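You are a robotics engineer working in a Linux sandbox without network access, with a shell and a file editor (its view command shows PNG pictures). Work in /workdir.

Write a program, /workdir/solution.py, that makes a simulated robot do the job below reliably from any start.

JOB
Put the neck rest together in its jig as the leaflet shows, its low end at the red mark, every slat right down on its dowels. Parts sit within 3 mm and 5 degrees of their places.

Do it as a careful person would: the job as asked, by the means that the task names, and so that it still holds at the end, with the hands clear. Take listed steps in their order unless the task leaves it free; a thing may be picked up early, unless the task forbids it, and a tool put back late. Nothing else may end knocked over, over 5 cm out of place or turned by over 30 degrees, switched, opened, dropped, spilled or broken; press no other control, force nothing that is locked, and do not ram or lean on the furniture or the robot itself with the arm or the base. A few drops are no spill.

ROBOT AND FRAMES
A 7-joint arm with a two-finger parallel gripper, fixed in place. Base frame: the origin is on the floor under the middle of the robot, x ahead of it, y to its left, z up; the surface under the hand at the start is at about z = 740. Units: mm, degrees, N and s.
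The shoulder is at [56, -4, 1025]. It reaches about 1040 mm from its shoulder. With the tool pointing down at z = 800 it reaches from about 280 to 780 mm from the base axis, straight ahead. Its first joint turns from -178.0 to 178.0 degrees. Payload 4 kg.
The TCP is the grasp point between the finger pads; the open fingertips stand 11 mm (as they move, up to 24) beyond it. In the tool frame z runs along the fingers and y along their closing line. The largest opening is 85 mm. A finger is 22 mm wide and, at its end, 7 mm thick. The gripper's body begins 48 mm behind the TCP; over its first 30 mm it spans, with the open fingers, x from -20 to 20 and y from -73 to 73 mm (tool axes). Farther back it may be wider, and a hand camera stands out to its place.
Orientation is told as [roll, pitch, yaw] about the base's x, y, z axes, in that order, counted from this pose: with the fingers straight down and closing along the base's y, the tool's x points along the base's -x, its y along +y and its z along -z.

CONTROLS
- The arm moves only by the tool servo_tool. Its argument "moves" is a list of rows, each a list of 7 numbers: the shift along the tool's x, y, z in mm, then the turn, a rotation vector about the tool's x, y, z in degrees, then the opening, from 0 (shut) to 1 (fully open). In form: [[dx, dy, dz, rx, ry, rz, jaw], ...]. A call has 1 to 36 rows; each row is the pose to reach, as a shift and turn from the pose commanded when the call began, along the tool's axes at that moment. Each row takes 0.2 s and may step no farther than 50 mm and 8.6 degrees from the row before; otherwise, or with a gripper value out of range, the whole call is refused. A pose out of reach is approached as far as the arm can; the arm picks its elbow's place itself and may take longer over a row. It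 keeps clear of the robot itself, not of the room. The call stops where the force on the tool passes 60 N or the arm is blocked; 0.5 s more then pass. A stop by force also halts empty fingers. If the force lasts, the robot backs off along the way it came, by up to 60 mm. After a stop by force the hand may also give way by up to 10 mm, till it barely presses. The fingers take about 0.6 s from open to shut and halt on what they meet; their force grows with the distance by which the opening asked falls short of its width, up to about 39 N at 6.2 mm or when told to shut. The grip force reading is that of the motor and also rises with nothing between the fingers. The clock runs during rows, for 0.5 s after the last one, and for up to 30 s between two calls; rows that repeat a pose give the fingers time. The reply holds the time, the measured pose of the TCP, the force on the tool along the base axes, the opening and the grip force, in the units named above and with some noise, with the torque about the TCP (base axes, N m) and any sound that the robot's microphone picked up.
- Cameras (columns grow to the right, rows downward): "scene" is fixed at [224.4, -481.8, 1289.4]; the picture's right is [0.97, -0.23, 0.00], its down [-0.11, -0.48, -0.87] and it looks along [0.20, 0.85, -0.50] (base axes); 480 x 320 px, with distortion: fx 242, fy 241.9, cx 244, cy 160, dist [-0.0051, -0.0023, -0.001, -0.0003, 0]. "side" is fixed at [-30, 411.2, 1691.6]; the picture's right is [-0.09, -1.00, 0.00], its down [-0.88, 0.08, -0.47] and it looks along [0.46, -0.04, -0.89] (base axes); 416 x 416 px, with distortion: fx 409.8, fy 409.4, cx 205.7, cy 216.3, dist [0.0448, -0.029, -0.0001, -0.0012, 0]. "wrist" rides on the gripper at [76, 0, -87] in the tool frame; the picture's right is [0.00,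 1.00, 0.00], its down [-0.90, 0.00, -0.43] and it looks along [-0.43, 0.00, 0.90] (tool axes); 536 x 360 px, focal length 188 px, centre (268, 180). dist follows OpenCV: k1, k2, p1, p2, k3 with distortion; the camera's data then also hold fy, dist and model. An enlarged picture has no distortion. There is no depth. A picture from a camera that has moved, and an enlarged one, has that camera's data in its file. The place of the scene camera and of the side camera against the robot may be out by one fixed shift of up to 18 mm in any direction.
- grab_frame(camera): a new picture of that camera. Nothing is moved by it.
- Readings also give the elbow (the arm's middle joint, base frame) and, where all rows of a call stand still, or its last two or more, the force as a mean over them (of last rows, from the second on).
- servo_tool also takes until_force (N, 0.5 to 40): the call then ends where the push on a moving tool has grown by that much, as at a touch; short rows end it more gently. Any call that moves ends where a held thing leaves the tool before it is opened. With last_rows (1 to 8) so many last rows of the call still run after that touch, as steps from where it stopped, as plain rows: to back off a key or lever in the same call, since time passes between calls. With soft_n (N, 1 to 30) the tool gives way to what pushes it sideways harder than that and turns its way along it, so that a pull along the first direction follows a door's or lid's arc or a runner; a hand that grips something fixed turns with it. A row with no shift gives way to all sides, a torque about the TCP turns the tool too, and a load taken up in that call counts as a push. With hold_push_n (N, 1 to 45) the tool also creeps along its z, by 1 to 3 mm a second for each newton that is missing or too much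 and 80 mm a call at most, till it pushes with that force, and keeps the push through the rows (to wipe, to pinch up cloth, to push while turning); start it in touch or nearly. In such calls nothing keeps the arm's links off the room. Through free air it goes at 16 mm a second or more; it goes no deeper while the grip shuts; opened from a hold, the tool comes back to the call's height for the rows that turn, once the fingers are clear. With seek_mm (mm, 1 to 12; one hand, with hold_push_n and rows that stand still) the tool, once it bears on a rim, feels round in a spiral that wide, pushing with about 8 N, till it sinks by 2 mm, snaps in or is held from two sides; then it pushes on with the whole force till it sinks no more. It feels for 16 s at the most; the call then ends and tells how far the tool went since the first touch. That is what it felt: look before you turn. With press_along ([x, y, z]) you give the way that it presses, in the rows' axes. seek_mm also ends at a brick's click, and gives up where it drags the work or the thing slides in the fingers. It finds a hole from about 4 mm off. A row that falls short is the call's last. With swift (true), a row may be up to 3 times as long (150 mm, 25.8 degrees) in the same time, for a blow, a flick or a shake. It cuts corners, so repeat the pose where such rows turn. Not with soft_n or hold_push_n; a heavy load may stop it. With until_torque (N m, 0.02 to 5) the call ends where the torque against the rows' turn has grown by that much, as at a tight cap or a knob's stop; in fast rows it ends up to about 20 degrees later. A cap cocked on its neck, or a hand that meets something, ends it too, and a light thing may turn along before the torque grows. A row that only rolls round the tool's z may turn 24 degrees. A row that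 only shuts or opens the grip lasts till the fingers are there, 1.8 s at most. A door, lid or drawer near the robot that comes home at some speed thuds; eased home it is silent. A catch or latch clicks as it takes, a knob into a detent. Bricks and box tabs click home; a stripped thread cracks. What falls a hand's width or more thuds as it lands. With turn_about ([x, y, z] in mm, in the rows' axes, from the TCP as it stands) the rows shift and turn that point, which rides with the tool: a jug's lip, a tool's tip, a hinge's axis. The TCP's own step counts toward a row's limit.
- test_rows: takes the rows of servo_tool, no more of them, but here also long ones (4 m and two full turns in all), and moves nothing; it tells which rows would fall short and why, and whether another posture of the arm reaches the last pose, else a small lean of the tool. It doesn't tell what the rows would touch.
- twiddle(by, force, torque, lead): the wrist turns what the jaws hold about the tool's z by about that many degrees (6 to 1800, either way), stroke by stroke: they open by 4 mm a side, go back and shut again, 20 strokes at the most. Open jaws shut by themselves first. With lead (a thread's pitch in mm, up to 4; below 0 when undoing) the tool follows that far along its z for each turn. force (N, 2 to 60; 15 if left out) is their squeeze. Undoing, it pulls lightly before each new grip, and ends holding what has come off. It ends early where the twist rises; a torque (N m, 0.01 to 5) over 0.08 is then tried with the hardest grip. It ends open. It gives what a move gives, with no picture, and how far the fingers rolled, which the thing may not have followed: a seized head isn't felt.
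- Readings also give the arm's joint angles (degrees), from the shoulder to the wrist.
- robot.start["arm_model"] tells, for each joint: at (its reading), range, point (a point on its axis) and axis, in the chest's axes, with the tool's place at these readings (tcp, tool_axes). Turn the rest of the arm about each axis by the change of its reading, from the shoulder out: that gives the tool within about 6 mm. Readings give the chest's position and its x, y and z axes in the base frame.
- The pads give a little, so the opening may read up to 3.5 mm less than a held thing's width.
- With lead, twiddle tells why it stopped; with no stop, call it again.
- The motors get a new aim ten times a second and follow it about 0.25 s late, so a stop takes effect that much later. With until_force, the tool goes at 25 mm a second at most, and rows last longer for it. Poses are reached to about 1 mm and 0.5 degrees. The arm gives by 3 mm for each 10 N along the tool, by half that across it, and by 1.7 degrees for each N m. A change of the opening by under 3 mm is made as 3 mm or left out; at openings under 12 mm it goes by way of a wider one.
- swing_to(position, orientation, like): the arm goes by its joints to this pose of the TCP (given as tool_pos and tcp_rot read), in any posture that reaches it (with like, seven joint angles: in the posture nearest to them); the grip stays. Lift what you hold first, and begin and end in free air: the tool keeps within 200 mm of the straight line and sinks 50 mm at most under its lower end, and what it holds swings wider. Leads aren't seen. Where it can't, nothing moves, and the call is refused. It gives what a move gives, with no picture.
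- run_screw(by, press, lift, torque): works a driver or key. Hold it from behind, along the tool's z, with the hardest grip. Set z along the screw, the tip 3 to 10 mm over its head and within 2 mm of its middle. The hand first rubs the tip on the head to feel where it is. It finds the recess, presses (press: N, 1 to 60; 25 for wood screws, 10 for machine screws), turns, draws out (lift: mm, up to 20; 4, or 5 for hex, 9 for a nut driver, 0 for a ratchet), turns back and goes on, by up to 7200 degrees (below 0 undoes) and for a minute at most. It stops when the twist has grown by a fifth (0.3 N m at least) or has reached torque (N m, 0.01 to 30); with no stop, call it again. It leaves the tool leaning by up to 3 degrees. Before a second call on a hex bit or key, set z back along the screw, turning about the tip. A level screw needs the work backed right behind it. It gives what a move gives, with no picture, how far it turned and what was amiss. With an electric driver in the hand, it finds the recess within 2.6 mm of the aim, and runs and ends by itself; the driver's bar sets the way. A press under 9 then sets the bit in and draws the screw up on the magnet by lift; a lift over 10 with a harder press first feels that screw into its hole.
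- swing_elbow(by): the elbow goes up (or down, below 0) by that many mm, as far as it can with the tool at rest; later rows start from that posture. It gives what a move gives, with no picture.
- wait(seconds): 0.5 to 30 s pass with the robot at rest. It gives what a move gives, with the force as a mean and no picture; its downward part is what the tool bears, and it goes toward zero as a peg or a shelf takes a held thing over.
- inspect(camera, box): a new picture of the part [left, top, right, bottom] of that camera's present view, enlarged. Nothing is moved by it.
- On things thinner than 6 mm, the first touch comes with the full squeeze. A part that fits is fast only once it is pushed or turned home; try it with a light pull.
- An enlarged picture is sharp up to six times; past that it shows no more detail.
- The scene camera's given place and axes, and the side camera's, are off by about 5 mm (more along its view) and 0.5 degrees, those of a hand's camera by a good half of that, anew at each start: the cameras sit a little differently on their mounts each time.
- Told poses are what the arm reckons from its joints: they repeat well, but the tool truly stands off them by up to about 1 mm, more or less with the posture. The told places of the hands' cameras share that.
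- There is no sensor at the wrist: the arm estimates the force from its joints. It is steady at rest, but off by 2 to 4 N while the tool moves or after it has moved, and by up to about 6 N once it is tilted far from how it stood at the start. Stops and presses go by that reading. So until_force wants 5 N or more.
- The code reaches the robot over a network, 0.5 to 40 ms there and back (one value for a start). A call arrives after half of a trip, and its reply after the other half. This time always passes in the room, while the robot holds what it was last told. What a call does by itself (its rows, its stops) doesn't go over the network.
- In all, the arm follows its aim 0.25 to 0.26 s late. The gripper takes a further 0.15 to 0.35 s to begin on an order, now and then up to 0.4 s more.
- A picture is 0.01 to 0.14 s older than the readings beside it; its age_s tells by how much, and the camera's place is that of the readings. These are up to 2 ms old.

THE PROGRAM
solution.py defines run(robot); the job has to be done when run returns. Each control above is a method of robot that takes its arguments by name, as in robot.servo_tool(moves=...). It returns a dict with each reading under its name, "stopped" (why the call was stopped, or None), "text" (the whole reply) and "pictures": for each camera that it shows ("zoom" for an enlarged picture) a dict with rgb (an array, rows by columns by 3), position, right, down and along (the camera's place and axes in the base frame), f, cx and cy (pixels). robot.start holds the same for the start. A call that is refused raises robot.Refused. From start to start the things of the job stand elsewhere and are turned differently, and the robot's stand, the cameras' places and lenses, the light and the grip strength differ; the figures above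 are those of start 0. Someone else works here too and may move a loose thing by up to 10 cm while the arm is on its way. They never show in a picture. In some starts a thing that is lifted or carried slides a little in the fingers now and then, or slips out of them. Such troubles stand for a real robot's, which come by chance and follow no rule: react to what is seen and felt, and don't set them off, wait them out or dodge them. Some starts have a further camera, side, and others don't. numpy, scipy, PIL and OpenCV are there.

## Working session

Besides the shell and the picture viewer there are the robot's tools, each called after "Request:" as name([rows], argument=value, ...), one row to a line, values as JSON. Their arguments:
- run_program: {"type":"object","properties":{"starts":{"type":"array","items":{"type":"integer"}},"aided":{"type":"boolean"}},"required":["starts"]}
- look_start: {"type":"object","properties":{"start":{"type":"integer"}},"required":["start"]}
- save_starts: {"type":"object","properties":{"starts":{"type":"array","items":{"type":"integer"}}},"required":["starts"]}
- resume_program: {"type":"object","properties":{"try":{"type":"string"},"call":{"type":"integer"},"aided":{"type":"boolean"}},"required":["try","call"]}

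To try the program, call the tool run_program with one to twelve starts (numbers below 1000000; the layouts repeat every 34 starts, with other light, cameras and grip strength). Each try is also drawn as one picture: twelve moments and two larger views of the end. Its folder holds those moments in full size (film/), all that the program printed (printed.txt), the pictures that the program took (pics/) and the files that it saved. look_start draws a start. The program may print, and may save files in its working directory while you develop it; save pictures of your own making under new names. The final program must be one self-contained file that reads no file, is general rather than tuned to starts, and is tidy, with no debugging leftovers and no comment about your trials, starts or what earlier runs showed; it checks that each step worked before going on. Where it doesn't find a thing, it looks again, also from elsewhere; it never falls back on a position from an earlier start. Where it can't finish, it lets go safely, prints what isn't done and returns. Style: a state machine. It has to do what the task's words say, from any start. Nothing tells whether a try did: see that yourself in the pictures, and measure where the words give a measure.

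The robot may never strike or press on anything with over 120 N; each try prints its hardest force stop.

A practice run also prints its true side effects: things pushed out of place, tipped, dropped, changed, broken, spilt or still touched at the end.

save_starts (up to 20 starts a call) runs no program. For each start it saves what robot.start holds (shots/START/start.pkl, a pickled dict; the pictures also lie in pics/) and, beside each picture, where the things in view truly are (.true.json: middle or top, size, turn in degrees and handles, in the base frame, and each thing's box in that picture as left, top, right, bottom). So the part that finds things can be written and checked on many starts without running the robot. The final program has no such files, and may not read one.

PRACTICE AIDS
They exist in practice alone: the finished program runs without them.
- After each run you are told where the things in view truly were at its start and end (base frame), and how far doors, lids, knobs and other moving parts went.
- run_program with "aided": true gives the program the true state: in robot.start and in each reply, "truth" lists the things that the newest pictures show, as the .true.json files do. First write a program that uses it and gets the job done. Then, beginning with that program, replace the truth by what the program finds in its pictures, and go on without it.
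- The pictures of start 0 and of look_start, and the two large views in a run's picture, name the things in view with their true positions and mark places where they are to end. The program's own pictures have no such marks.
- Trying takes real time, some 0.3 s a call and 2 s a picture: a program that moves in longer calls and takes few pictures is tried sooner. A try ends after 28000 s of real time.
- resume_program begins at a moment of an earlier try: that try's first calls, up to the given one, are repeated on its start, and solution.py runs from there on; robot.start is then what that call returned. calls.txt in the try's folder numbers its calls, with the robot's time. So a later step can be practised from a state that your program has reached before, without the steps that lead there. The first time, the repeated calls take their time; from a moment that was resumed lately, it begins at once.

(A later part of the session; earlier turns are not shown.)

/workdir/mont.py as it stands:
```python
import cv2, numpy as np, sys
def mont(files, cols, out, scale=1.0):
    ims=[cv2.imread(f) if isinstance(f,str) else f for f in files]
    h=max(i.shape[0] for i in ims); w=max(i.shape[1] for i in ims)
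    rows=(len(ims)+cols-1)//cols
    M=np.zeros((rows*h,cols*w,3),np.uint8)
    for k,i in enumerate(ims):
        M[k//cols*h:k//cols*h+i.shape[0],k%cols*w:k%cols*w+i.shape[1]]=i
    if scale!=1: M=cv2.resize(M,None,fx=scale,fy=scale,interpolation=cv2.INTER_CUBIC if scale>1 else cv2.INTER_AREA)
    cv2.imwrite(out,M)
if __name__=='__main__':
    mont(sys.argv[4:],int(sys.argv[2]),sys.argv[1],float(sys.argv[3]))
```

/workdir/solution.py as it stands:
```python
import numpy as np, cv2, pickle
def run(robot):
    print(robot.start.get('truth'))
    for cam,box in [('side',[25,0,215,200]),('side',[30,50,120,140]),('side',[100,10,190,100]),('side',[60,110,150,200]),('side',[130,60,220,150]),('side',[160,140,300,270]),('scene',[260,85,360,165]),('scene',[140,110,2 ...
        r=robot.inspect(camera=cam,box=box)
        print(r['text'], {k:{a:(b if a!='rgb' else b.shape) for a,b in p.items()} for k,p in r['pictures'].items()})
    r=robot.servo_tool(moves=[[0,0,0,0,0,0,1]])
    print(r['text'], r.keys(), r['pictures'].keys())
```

View /workdir/view/a.png

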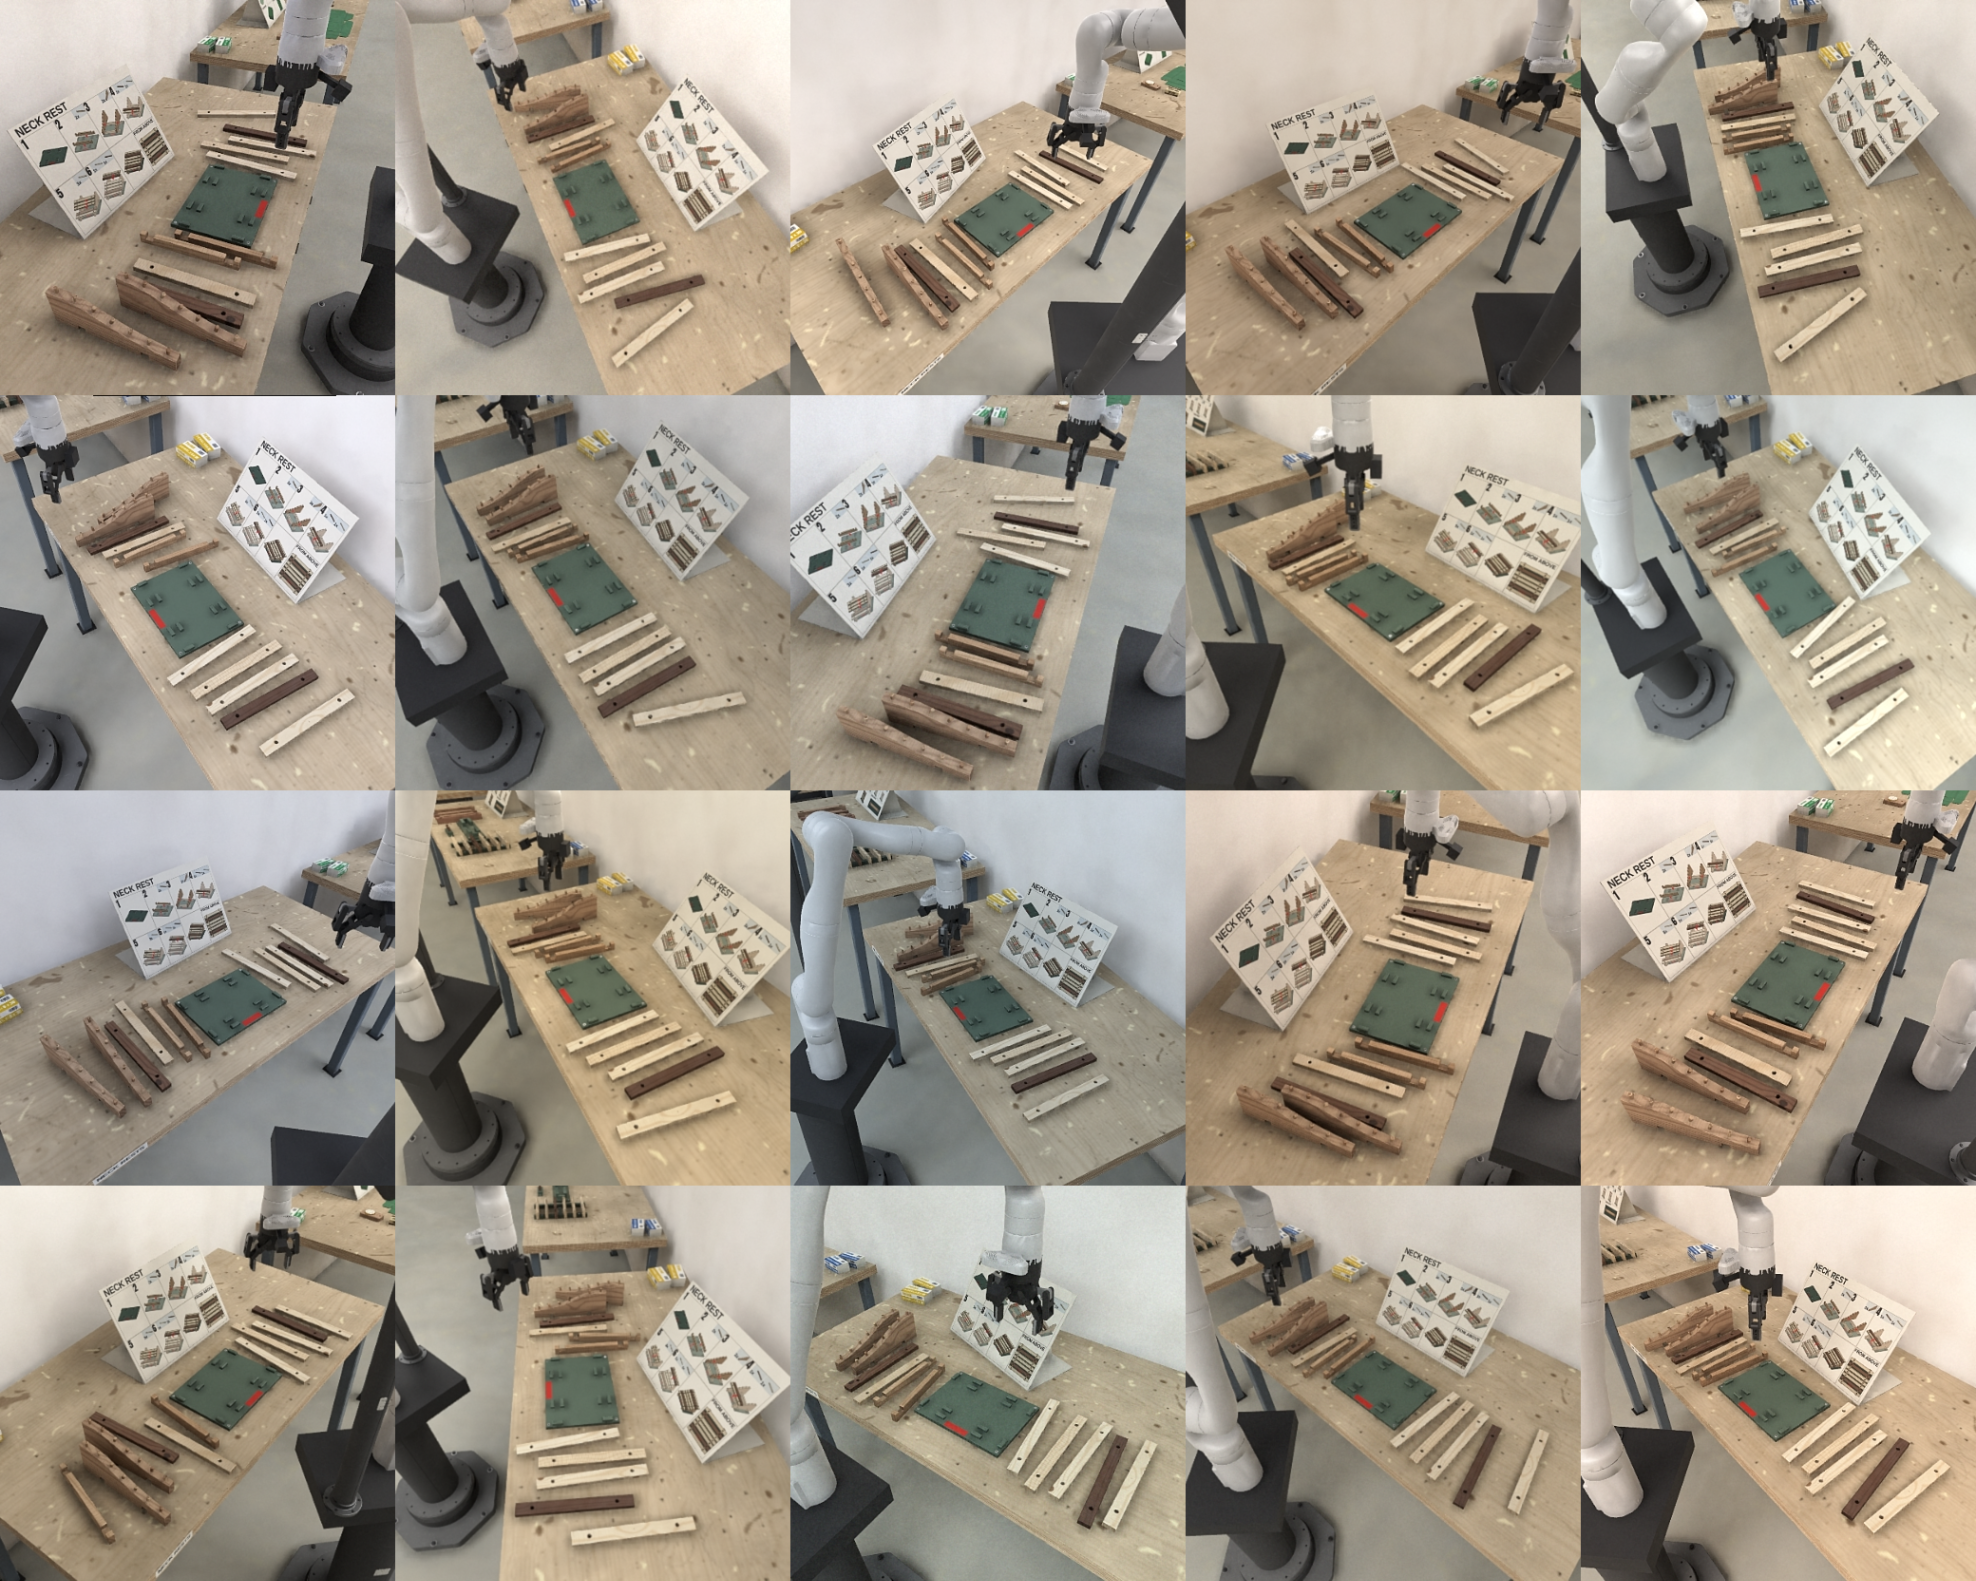

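View /workdir/view/b.png

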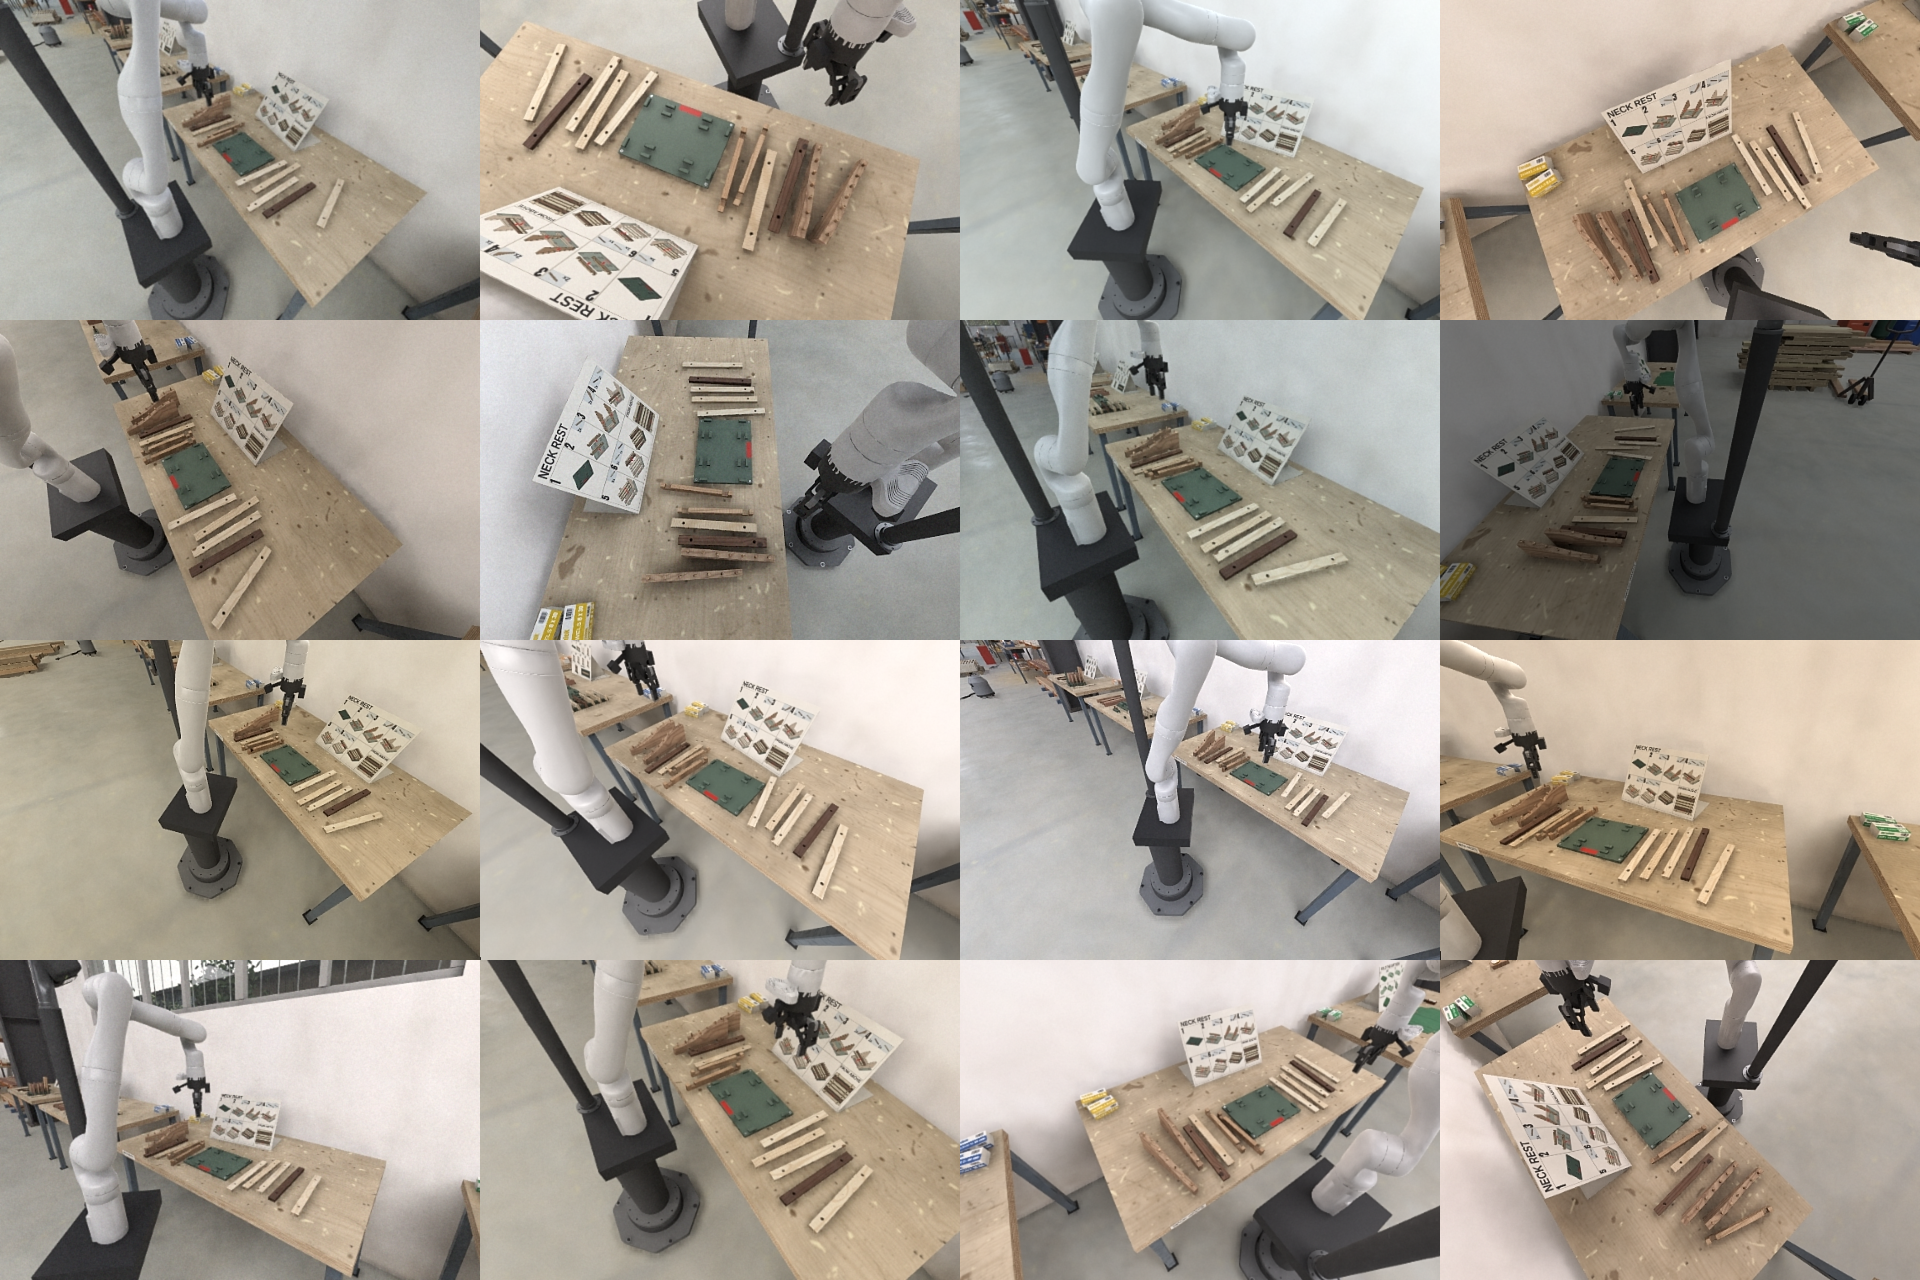

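```bash
cd /workdir; python3 - <<'E'
import json,pickle,glob,numpy as np
from scipy.spatial.transform import Rotation as Rot
R0=np.diag([-1.,1,-1])
np.set_printoptions(precision=2,suppress=True,linewidth=200)
for s in range(34):
    st=pickle.load(open(f'shots/{s}/start.pkl','rb'))
    w=st['pictures']['wrist']
    R=Rot.from_euler('xyz',st['tcp_rot'],degrees=True).as_matrix()@R0
    th={}
    for f in glob.glob(f'shots/{s}/pics/*.true.json'):
        for t in json.load(open(f))['things']: th[(t['name'],tuple(t['centre']))]=t
    T=[t for t in th.values() if t['name']!='leaflet']
    r=[np.hypot(t['centre'][0]-60,t['centre'][1]) for t in T]
    ch=[t['yaw']+90 for t in T if 'cheek' in t['name']]
    print(s,R.T@(w['position']-st['tool_pos']),R.T@w['along'],w['f'],w['cx'],w['cy'],w['rgb'].shape,'dist' in w,'r %.0f %.0f'%(min(r),max(r)),ch,T[0]['foot_top_z'][0],st['arm_model']['point'][0], [(t['centre'],t['yaw']) for t in th.values() if t['name']=='leaflet'])
E
```

```text
0 [ 76.65  -0.35 -86.93] [-0.43  0.    0.9 ] 188.4 268.0 180.0 (360, 536, 3) False r 551 818 [45.0, 41.0] 740.0 [60.0, 0.0, -128.4] []
1 [ 76.6   -0.63 -87.1 ] [-0.43 -0.    0.9 ] 188.4 268.0 180.0 (360, 536, 3) False r 433 856 [-4.0, -2.0] 740.0 [60.0, 0.0, -128.4] []
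2 [ 76.   -0.2 -87.1] [-0.43  0.    0.9 ] 188.4 268.0 180.0 (360, 536, 3) False r 485 679 [46.0, 29.0] 740.0 [60.0, 0.0, -128.4] []
3 [ 76.65   0.05 -87.33] [-0.43 -0.    0.9 ] 188.4 268.0 180.0 (360, 536, 3) False r 522 775 [44.0, 39.0] 740.0 [60.0, 0.0, -128.4] []
4 [ 76.65   0.2  -86.93] [-0.43  0.    0.9 ] 188.4 268.0 180.0 (360, 536, 3) False r 574 750 [49.0, 50.0] 740.0 [60.0, 0.0, -128.4] []
5 [ 76.5    0.37 -87.  ] [-0.43  0.    0.9 ] 188.4 268.0 180.0 (360, 536, 3) False r 370 730 [2.0, 6.0] 740.0 [60.0, 0.0, -128.4] [([812.0, -44.0, 873.0], -88.0)]
6 [ 76.7  -0.2 -87. ] [-0.43 -0.    0.9 ] 188.4 268.0 180.0 (360, 536, 3) False r 620 863 [44.0, 50.0] 740.0 [60.0, 0.0, -128.4] []
7 [ 76.5    0.33 -87.2 ] [-0.43 -0.    0.9 ] 188.4 268.0 180.0 (360, 536, 3) False r 440 640 [3.0, 4.0] 740.0 [60.0, 0.0, -128.4] []
8 [ 76.    0.2 -86.9] [-0.43  0.    0.9 ] 188.4 268.0 180.0 (360, 536, 3) False r 399 756 [4.0, 0.0] 740.0 [60.0, 0.0, -128.4] []
9 [ 76.6   0.3 -86.8] [-0.43 -0.    0.9 ] 188.4 268.0 180.0 (360, 536, 3) False r 554 794 [46.0, 46.0] 740.0 [60.0, 0.0, -128.4] []
10 [ 75.96   0.25 -86.97] [-0.43 -0.    0.9 ] 188.4 268.0 180.0 (360, 536, 3) False r 360 722 [3.0, -8.0] 740.0 [60.0, 0.0, -128.4] []
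11 [ 76.4  -0.1 -86.8] [-0.43  0.    0.9 ] 188.4 268.0 180.0 (360, 536, 3) False r 592 856 [48.0, 60.0] 740.0 [60.0, 0.0, -128.4] []
12 [ 76.3   0.3 -87.2] [-0.43  0.    0.9 ] 188.4 268.0 180.0 (360, 536, 3) False r 510 689 [47.0, 29.0] 740.0 [60.0, 0.0, -128.4] []
13 [ 76.2   0.  -86.8] [-0.43  0.    0.9 ] 188.4 268.0 180.0 (360, 536, 3) False r 543 794 [46.0, 23.0] 740.0 [60.0, 0.0, -128.4] []
14 [ 76.5  -0.4 -86.8] [-0.43  0.    0.9 ] 188.4 268.0 180.0 (360, 536, 3) False r 367 709 [0.0, -2.0] 740.0 [60.0, 0.0, -128.4] [([826.0, -106.0, 873.0], -91.0)]
15 [ 76.2   0.4 -86.9] [-0.43 -0.    0.9 ] 188.4 268.0 180.0 (360, 536, 3) False r 372 731 [4.0, 14.0] 740.0 [60.0, 0.0, -128.4] []
16 [ 76.05   0.   -87.13] [-0.43 -0.    0.9 ] 188.4 268.0 180.0 (360, 536, 3) False r 465 774 [48.0, 44.0] 740.0 [60.0, 0.0, -128.4] [([628.0, 522.0, 873.0], -47.0)]
17 [ 76.5   -0.15 -86.8 ] [-0.43 -0.    0.9 ] 188.4 268.0 180.0 (360, 536, 3) False r 575 809 [45.0, 28.0] 740.0 [60.0, 0.0, -128.4] []
18 [ 76.3  -0.3 -87. ] [-0.43  0.    0.9 ] 188.4 268.0 180.0 (360, 536, 3) False r 378 725 [1.0, 1.0] 740.0 [60.0, 0.0, -128.4] [([782.0, -52.0, 873.0], -108.0)]
19 [ 76.35   0.13 -87.13] [-0.43 -0.    0.9 ] 188.4 268.0 180.0 (360, 536, 3) False r 491 763 [45.0, 34.0] 740.0 [60.0, 0.0, -128.4] []
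20 [ 75.75   0.   -87.33] [-0.43  0.    0.9 ] 188.4 268.0 180.0 (360, 536, 3) False r 518 664 [45.0, 43.0] 740.0 [60.0, 0.0, -128.4] [([568.0, 578.0, 873.0], -50.0)]
21 [ 76.05  -0.4  -86.63] [-0.43  0.    0.9 ] 188.4 268.0 180.0 (360, 536, 3) False r 572 783 [42.0, 60.0] 740.0 [60.0, 0.0, -128.4] []
22 [ 76.45  -0.22 -87.03] [-0.43 -0.    0.9 ] 188.4 268.0 180.0 (360, 536, 3) False r 464 670 [42.0, 43.0] 740.0 [60.0, 0.0, -128.4] []
23 [ 76.65  -0.13 -87.03] [-0.43 -0.    0.9 ] 188.4 268.0 180.0 (360, 536, 3) False r 495 683 [50.0, 50.0] 740.0 [60.0, 0.0, -128.4] []
24 [ 76.1  -0.4 -87. ] [-0.43  0.    0.9 ] 188.4 268.0 180.0 (360, 536, 3) False r 507 680 [45.0, 45.0] 740.0 [60.0, 0.0, -128.4] [([694.0, 553.0, 873.0], -40.0)]
25 [ 75.8   -0.03 -87.1 ] [-0.43  0.    0.9 ] 188.4 268.0 180.0 (360, 536, 3) False r 387 671 [-2.0, -9.0] 740.0 [60.0, 0.0, -128.4] [([829.0, -92.0, 873.0], -97.0)]
26 [ 75.95  -0.2  -87.23] [-0.43  0.    0.9 ] 188.4 268.0 180.0 (360, 536, 3) False r 474 785 [45.0, 44.0] 740.0 [60.0, 0.0, -128.4] []
27 [ 76.7  -0.4 -87.1] [-0.43  0.    0.9 ] 188.4 268.0 180.0 (360, 536, 3) False r 573 813 [43.0, 51.0] 740.0 [60.0, 0.0, -128.4] []
28 [ 76.5    0.08 -87.1 ] [-0.43  0.    0.9 ] 188.4 268.0 180.0 (360, 536, 3) False r 517 684 [46.0, 49.0] 740.0 [60.0, 0.0, -128.4] []
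29 [ 75.8   0.  -87. ] [-0.43  0.    0.9 ] 188.4 268.0 180.0 (360, 536, 3) False r 498 683 [43.0, 45.0] 740.0 [60.0, 0.0, -128.4] []
30 [ 76.1   -0.52 -87.1 ] [-0.43  0.    0.9 ] 188.4 268.0 180.0 (360, 536, 3) False r 534 696 [47.0, 43.0] 740.0 [60.0, 0.0, -128.4] []
31 [ 76.3  -0.3 -87.2] [-0.43 -0.    0.9 ] 188.4 268.0 180.0 (360, 536, 3) False r 547 786 [45.0, 30.0] 740.0 [60.0, 0.0, -128.4] []
32 [ 75.9   0.3 -87.1] [-0.43  0.    0.9 ] 188.4 268.0 180.0 (360, 536, 3) False r 519 802 [48.0, 52.0] 740.0 [60.0, 0.0, -128.4] []
33 [ 76.3   0.4 -87. ] [-0.43  0.    0.9 ] 188.4 268.0 180.0 (360, 536, 3) False r 395 690 [-2.0, -16.0] 740.0 [60.0, 0.0, -128.4] []
```

```bash
cd /workdir; mkdir -p dev; cat > dev/lib0.py <<'E'
import numpy as np, cv2, pickle
from scipy.spatial.transform import Rotation as Rot, Slerp
R0=np.diag([-1.,1,-1])
def rot(ax,deg): return Rot.from_euler(ax,deg,degrees=True).as_matrix()
def tool(yaw,tilt=0,roll=0):
    # yaw: direction of the tool's x (camera side); tilt lifts the camera
    return rot('z',yaw+180)@R0@rot('y',tilt)@rot('x',roll)
CAM=np.array([76.3,0,-87.])
class Arm:
    def __init__(s,robot):
        s.r=robot; s.last=robot.start; s.jaw=1.0; s.log=[]
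    @property
    def p(s): return np.array(s.last['tool_pos'])
    @property
    def R(s): return Rot.from_euler('xyz',s.last['tcp_rot'],degrees=True).as_matrix()@R0
    def go(s,p,R,jaw=None,step=45,**kw):
        if jaw is not None: s.jaw=jaw
        p0,Ra=s.p,s.R
        rv=Rot.from_matrix(Ra.T@R).as_rotvec(degrees=True)
        d=Ra.T@(np.array(p)-p0)
        n=int(max(1,np.ceil(np.linalg.norm(d)/step),np.ceil(np.linalg.norm(rv)/8)))
        rows=[[*(d*k/n),*(rv*k/n),s.jaw] for k in range(1,n+1)]
        rows=rows[:36]
        s.last=s.r.servo_tool(moves=np.array(rows).tolist(),**kw)
        print('go',np.round(p,1),s.last['tool_pos'],s.last['tcp_rot'],s.last['joint angles'],s.last['stopped'],s.last['contact_force'],s.last['gripper_width'],s.last['time'])
        return s.last
    def unwind(s):
        j7=s.last['joint angles'][6]
        for k in range(2):
            s.go(s.p,s.R@rot('z',SIGN*j7/2))
    def shot(s,box=None,tag=''):
        r=s.r.grab_frame(camera='wrist') if box is None else s.r.inspect(camera='wrist',box=box)
        pic=list(r['pictures'].values())[0]
        s.log.append(dict(pic=pic,tag=tag,last={k:v for k,v in s.last.items() if k!='pictures'},truth=r.get('truth')))
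        return pic
    def cam_at(s,c,R): return s.go(np.array(c)-R@CAM,R)
    def save(s): pickle.dump(s.log,open('log.pkl','wb'))
SIGN=1
def zbox(z,u=268,v=180):
    w,h=268/z,180/z
    return [int(u-w),int(v-h),int(u+w),int(v+h)]
E
cat dev/lib0.py > solution.py; cat >> solution.py <<'E'
def run(robot):
    a=Arm(robot)
    print(tool(0,25))
    a.unwind()
    print(a.last['text'])
    J=np.array([440,-158,750.])
    a.cam_at(J+[0,0,380],tool(0,25)); a.shot(); a.shot(zbox(2))
    a.save()
E
```

```text
(no output)
```

Request:
run_program(starts=[5])

```text
start 5: the program ran to its end; ended at 7 s after 5 calls; force stops 0; side effects: none; picture: runs/004_start5/film.png
truly, at the start (base frame, mm): notched stretcher middle [430.0, 16.0, 754.0], turned 0.0 degrees; notched stretcher middle [435.0, 69.0, 754.0], turned -1.0 degrees; dowelled cheek middle [425.0, 240.0, 793.0], turned -88.0 degrees; dowelled cheek middle [461.0, 314.0, 793.0], turned -84.0 degrees; pale drilled slat middle [429.0, -333.0, 747.0], turned -4.0 degrees; dark drilled slat middle [437.0, -515.0, 747.0], turned 178.0 degrees; pale drilled slat middle [499.0, -406.0, 747.0], turned 2.0 degrees; pale drilled slat middle [470.0, -458.0, 747.0], turned 0.0 degrees; pale drilled slat middle [457.0, 128.0, 747.0], turned -2.0 degrees; dark drilled slat middle [470.0, 191.0, 747.0], turned 0.0 degrees; pale drilled slat middle [433.0, -628.0, 747.0], turned 20.0 degrees; leaflet middle [812.0, -44.0, 873.0], turned -88.0 degrees
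truly, at the end (base frame, mm): notched stretcher middle [430.0, 16.0, 754.0], turned 0.0 degrees; notched stretcher middle [435.0, 69.0, 754.0], turned -1.0 degrees; dowelled cheek middle [425.0, 240.0, 793.0], turned -88.0 degrees; dowelled cheek middle [461.0, 314.0, 793.0], turned -84.0 degrees; pale drilled slat middle [429.0, -333.0, 747.0], turned -4.0 degrees; dark drilled slat middle [437.0, -515.0, 747.0], turned 178.0 degrees; pale drilled slat middle [499.0, -406.0, 747.0], turned 2.0 degrees; pale drilled slat middle [470.0, -458.0, 747.0], turned 0.0 degrees; pale drilled slat middle [457.0, 128.0, 747.0], turned -2.0 degrees; dark drilled slat middle [470.0, 191.0, 747.0], turned 0.0 degrees; pale drilled slat middle [433.0, -628.0, 747.0], turned 20.0 degrees
[[ 9.06307787e-01 -1.22464680e-16  4.22618262e-01]
 [-1.10990693e-16 -1.00000000e+00 -5.17558102e-17]
 [ 4.22618262e-01  0.00000000e+00 -9.06307787e-01]]
go [ 459.9    3.6 1056.8] [459.7, 3.6, 1056.9] [-0.1, 0.0, -67.9] [-47.6, 31.0, -77.9, 88.3, 30.3, 85.4, 81.0] None [1.2, 1.4, -0.9] 85.3 2.3
go [ 459.7    3.6 1056.9] [459.6, 4.5, 1056.7] [-0.1, 0.1, -135.0] [-40.8, 21.9, -58.9, 88.5, 18.8, 80.3, 25.6] None [1.2, 1.6, -1.8] 85.3 4.6
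time: 4.6
tool_pos: [459.6, 4.5, 1056.7]
tcp_rot: [-0.1, 0.1, -135.0]
contact_force: [1.2, 1.6, -1.8]
moment: [-0.26, 0.2, -0.04]
gripper_width: 85.3
grasp_force: 0.1
joint angles: [-40.8, 21.9, -58.9, 88.5, 18.8, 80.3, 25.6]
elbow: [170.0, -105.8, 1417.0]
joints allow a turn about the tool's z of: [220.0, -190.0]
chest position: [-0.1, -0.1, 1024.8]
chest axes: [[1.0, 0.0, 0.0], [0.0, 1.0, 0.0], [0.0, 0.0, 1.0]]
go [ 407.6 -158.  1018.9] [407.7, -159.3, 1018.9] [0.2, 25.1, 179.8] [-85.7, -0.3, -48.2, 118.0, -22.0, 43.8, 50.7] None [0.7, 1.9, -0.2] 85.3 6.5
```

```bash
cd /workdir; ls runs/004_start5 runs/004_start5/pics; python3 mont.py view/a.png 2 1.5 runs/004_start5/pics/00[1-8]*.png
```

```text
runs/004_start5:
calls.txt
film
film.png
log.pkl
pics
printed.txt
solution.py

runs/004_start5/pics:
000_scene.json
000_scene.png
000_side.json
000_side.png
000_wrist.json
000_wrist.png
005_wrist.json
005_wrist.png
006_zoom.json
006_zoom.png
```

View /workdir/view/a.png

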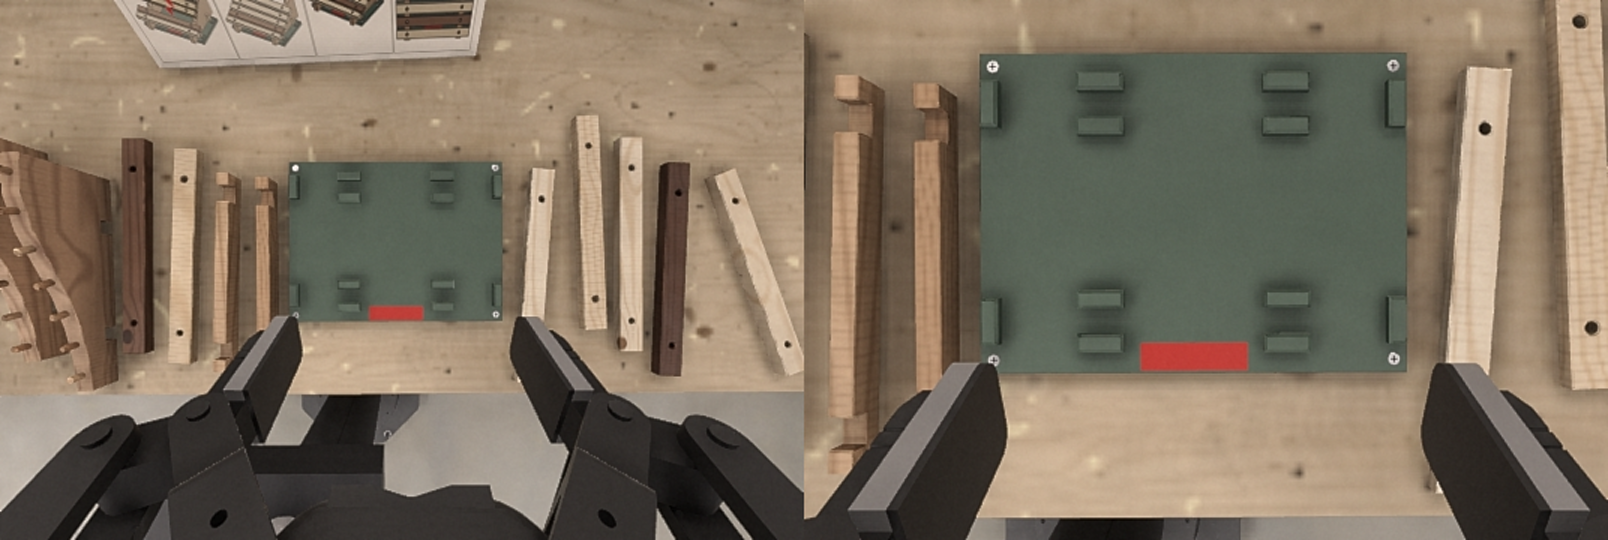

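```bash
cd /workdir; cat dev/lib0.py > solution.py; cat >> solution.py <<'E'
def proj(pic,X):
    d=np.array(X)-pic['position']
    return np.array([pic['cx']+pic['f']*d@pic['right']/(d@pic['along']),pic['cy']+pic['f']*d@pic['down']/(d@pic['along'])])
def look(a,T,yaw,tilt,dist,off=15):
    R=tool(yaw,tilt)
    ang=np.radians(25.5-off)
    d=R@np.array([-np.sin(ang),0,np.cos(ang)])
    a.cam_at(np.array(T)-d*dist,R)
    a.last=a.r.wait(seconds=0.5)
    return 268,180-188.4*np.tan(np.radians(off))
def zat(a,X,z,tag):
    R=a.R; c=a.p+R@CAM
    pic=dict(position=c,right=R[:,1],down=R@[-.9026,0,-.4305],along=R@[-.4305,0,.9026],f=188.4,cx=268,cy=180)
    u,v=proj(pic,X)
    u=np.clip(u,268/z,536-268/z); v=np.clip(v,180/z,360-180/z)
    a.shot(zbox(z,u,v),tag)
def run(robot):
    a=Arm(robot)
    a.unwind()
    J=np.array([440,-158,750.])
    for yaw,tilt,dist in [(0,10,300),(-90,10,300),(-140,10,300),(-60,-25,300),(0,40,260),(0,10,200),(80,10,300),(60,-20,300)]:
        look(a,J,yaw,tilt,dist); zat(a,J,dist/150,'jig')
    look(a,J,0,10,300)
    look(a,[430,40,760],0,10,260)
    for X in [(330,40,768),(430,40,768),(530,40,768)]: zat(a,X,4,'str')
    look(a,[430,40,760],-90,-25,260)
    for X in [(330,40,768),(530,40,768)]: zat(a,X,4,'str')
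    look(a,[425,240,790],-90,-35,300)
    zat(a,[425,240,790],2.2,'cheek')
    for X in [(335,240,780),(425,240,790),(515,240,800)]: zat(a,X,4.5,'cheek')
    look(a,[425,240,790],-90,-10,300)
    zat(a,[425,240,790],2.2,'cheek')
    for X in [(335,240,780),(425,240,790),(515,240,800)]: zat(a,X,4.5,'cheek')
    look(a,[425,260,790],0,10,300)
    zat(a,[425,260,790],1.6,'cheek')
    for X in [(335,240,780),(425,240,800),(515,240,830)]: zat(a,X,4.5,'cheek')
    look(a,J,0,10,300)
    look(a,[430,-333,755],0,10,200)
    zat(a,[430,-333,755],1.2,'slat')
    for X in [(320,-326,755),(540,-340,755)]: zat(a,X,5,'slat')
    for j in [1,0.6,0.45,0.34,0.2,0]:
        a.go(a.p,a.R,jaw=j); a.last=robot.wait(seconds=1); a.shot(None,'jaw')
        robot.inspect(camera='side',box=[100,100,300,300])
    a.save()
E
```

```text
(no output)
```

Request:
run_program(starts=[5])

```text
start 5: the program ran to its end; ended at 72 s after 86 calls; force stops 0; side effects: none; picture: runs/005_start5/film.png
truly, at the start (base frame, mm): notched stretcher middle [430.0, 16.0, 754.0], turned 0.0 degrees; notched stretcher middle [435.0, 69.0, 754.0], turned -1.0 degrees; dowelled cheek middle [425.0, 240.0, 793.0], turned -88.0 degrees; dowelled cheek middle [461.0, 314.0, 793.0], turned -84.0 degrees; pale drilled slat middle [429.0, -333.0, 747.0], turned -4.0 degrees; dark drilled slat middle [437.0, -515.0, 747.0], turned 178.0 degrees; pale drilled slat middle [499.0, -406.0, 747.0], turned 2.0 degrees; pale drilled slat middle [470.0, -458.0, 747.0], turned 0.0 degrees; pale drilled slat middle [457.0, 128.0, 747.0], turned -2.0 degrees; dark drilled slat middle [470.0, 191.0, 747.0], turned 0.0 degrees; pale drilled slat middle [433.0, -628.0, 747.0], turned 20.0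 degrees; leaflet middle [812.0, -44.0, 873.0], turned -88.0 degrees
truly, at the end (base frame, mm): notched stretcher middle [430.0, 16.0, 754.0], turned 0.0 degrees; notched stretcher middle [435.0, 69.0, 754.0], turned -1.0 degrees; dowelled cheek middle [425.0, 240.0, 793.0], turned -88.0 degrees; dowelled cheek middle [461.0, 314.0, 793.0], turned -84.0 degrees; pale drilled slat middle [429.0, -333.0, 747.0], turned -4.0 degrees; dark drilled slat middle [437.0, -515.0, 747.0], turned 178.0 degrees; pale drilled slat middle [499.0, -406.0, 747.0], turned 2.0 degrees; pale drilled slat middle [470.0, -458.0, 747.0], turned 0.0 degrees; pale drilled slat middle [457.0, 128.0, 747.0], turned -2.0 degrees; dark drilled slat middle [470.0, 191.0, 747.0], turned 0.0 degrees; pale drilled slat middle [433.0, -628.0, 747.0], turned 20.0 degrees
5.1, 28.0, 0.9, 9.2] None [0.5, 1.9, -2.0] 85.3 20.9
go [ 381.7 -158.   851.1] [381.7, -158.9, 851.7] [0.3, 9.8, -179.7] [-66.2, 27.7, -47.1, 126.4, 34.8, 29.0, -5.5] None [0.2, 0.0, -0.7] 85.3 23.0
go [ 430.  -214.5  951.1] [429.7, -214.8, 950.4] [0.0, 10.4, -100.0] [-78.3, 48.3, -78.0, 92.8, 37.7, 76.5, 76.4] None [0.4, 1.2, -1.2] 85.3 26.6
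go [ 465.4 -114.   952.8] [465.3, -114.2, 952.8] [0.2, -20.4, -120.3] [-36.8, 38.6, -56.9, 92.4, 45.2, 85.6, 29.6] None [2.4, 1.2, -0.7] 85.3 29.1
go [ 382.6 -158.   951.1] [382.7, -158.3, 951.2] [0.0, 9.8, 179.9] [-82.4, 18.2, -64.1, 116.6, 17.6, 47.1, 9.5] None [0.7, 1.2, -1.5] 85.3 32.5
go [372.2  40.  921.1] [372.4, 40.0, 921.8] [0.1, 10.4, 179.8] [-45.2, 11.3, -60.9, 128.0, 20.7, 38.1, -29.9] None [1.4, 1.4, -0.4] 85.3 35.0
go [430.   -5.1 925.1] [430.2, -4.2, 925.1] [0.4, -24.9, 89.9] [-48.6, 28.1, -39.9, 108.1, -8.2, 55.4, -73.7] None [-0.1, 0.9, -2.3] 85.3 38.9
go [425.  138.4 972.8] [425.1, 138.9, 973.2] [-0.2, -35.0, 90.1] [-42.2, 24.6, -48.3, 111.3, -21.6, 51.6, -79.5] None [-0.1, 1.2, -1.1] 85.3 41.4
go [425.  225.2 998.6] [425.7, 225.3, 998.4] [0.1, -9.9, 89.7] [1.0, 19.2, -32.3, 96.7, 1.8, 61.8, -122.4] None [0.4, -0.9, -0.6] 85.3 43.8
go [367.6 260.  991.1] [367.1, 260.0, 990.9] [-0.1, 9.9, -179.9] [6.2, 17.6, -50.2, 104.3, 24.9, 60.5, -65.9] None [0.8, 1.4, 0.2] 85.3 47.7
go [ 382.6 -158.   951.1] [383.0, -157.9, 952.3] [0.0, 10.3, -179.8] [-55.3, 9.5, -28.0, 117.6, -0.5, 45.0, 28.6] None [1.8, 1.1, -1.0] 85.3 52.0
go [ 371.7 -333.   856.1] [370.2, -332.8, 856.3] [0.0, 9.8, 179.8] [-66.5, 31.2, -20.0, 107.1, 4.6, 36.9, 46.1] None [1.4, 2.2, 0.3] 85.3 54.8
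go [ 370.3 -332.5  856.7] [370.3, -332.5, 856.6] [0.1, 9.8, 179.8] [-66.4, 31.2, -20.0, 107.2, 4.6, 36.8, 45.9] None [0.4, 1.8, -0.1] 85.3 56.5
go [ 370.3 -332.5  856.6] [370.8, -334.2, 856.8] [0.1, 9.8, 179.8] [-66.4, 31.3, -19.9, 106.9, 4.6, 37.0, 46.0] None [0.7, 0.7, -0.9] 51.2 60.0
go [ 370.7 -334.   856.7] [370.7, -334.0, 856.7] [0.1, 9.8, 179.8] [-66.4, 31.3, -19.9, 107.0, 4.6, 36.9, 46.0] None [0.7, 0.7, -0.8] 38.0 62.7
go [ 370.7 -334.   856.7] [370.7, -334.0, 856.7] [0.1, 9.8, 179.8] [-66.4, 31.3, -19.9, 107.0, 4.6, 36.9, 46.0] None [0.7, 0.8, -0.9] 29.1 65.1
go [ 370.7 -334.   856.7] [370.7, -334.0, 856.7] [0.1, 9.8, 179.8] [-66.4, 31.3, -19.9, 107.0, 4.6, 36.9, 46.0] None [0.7, 0.8, -0.9] 17.2 67.7
go [ 370.7 -334.   856.7] [370.7, -334.0, 856.7] [0.1, 9.8, 179.8] [-66.4, 31.3, -19.9, 107.0, 4.6, 36.9, 46.0] None [0.7, 0.8, -0.9] 0.0 70.3
```

```bash
cd /workdir; python3 - <<'E'
import pickle,cv2
from mont import mont
L=pickle.load(open('runs/005_start5/log.pkl','rb'))
print([ (i,l['tag']) for i,l in enumerate(L)])
f=lambda t:[l['pic']['rgb'][:,:,::-1] for l in L if l['tag'] in t]
mont(f(['jig']),3,'view/a.png')
mont(f(['cheek']),4,'view/b.png',0.93)
mont(f(['str','slat','jaw']),4,'view/c.png',0.93)
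E
```

```text
[(0, 'jig'), (1, 'jig'), (2, 'jig'), (3, 'jig'), (4, 'jig'), (5, 'jig'), (6, 'jig'), (7, 'jig'), (8, 'str'), (9, 'str'), (10, 'str'), (11, 'str'), (12, 'str'), (13, 'cheek'), (14, 'cheek'), (15, 'cheek'), (16, 'cheek'), (17, 'cheek'), (18, 'cheek'), (19, 'cheek'), (20, 'cheek'), (21, 'cheek'), (22, 'cheek'), (23, 'cheek'), (24, 'cheek'), (25, 'slat'), (26, 'slat'), (27, 'slat'), (28, 'jaw'), (29, 'jaw'), (30, 'jaw'), (31, 'jaw'), (32, 'jaw'), (33, 'jaw')]
```

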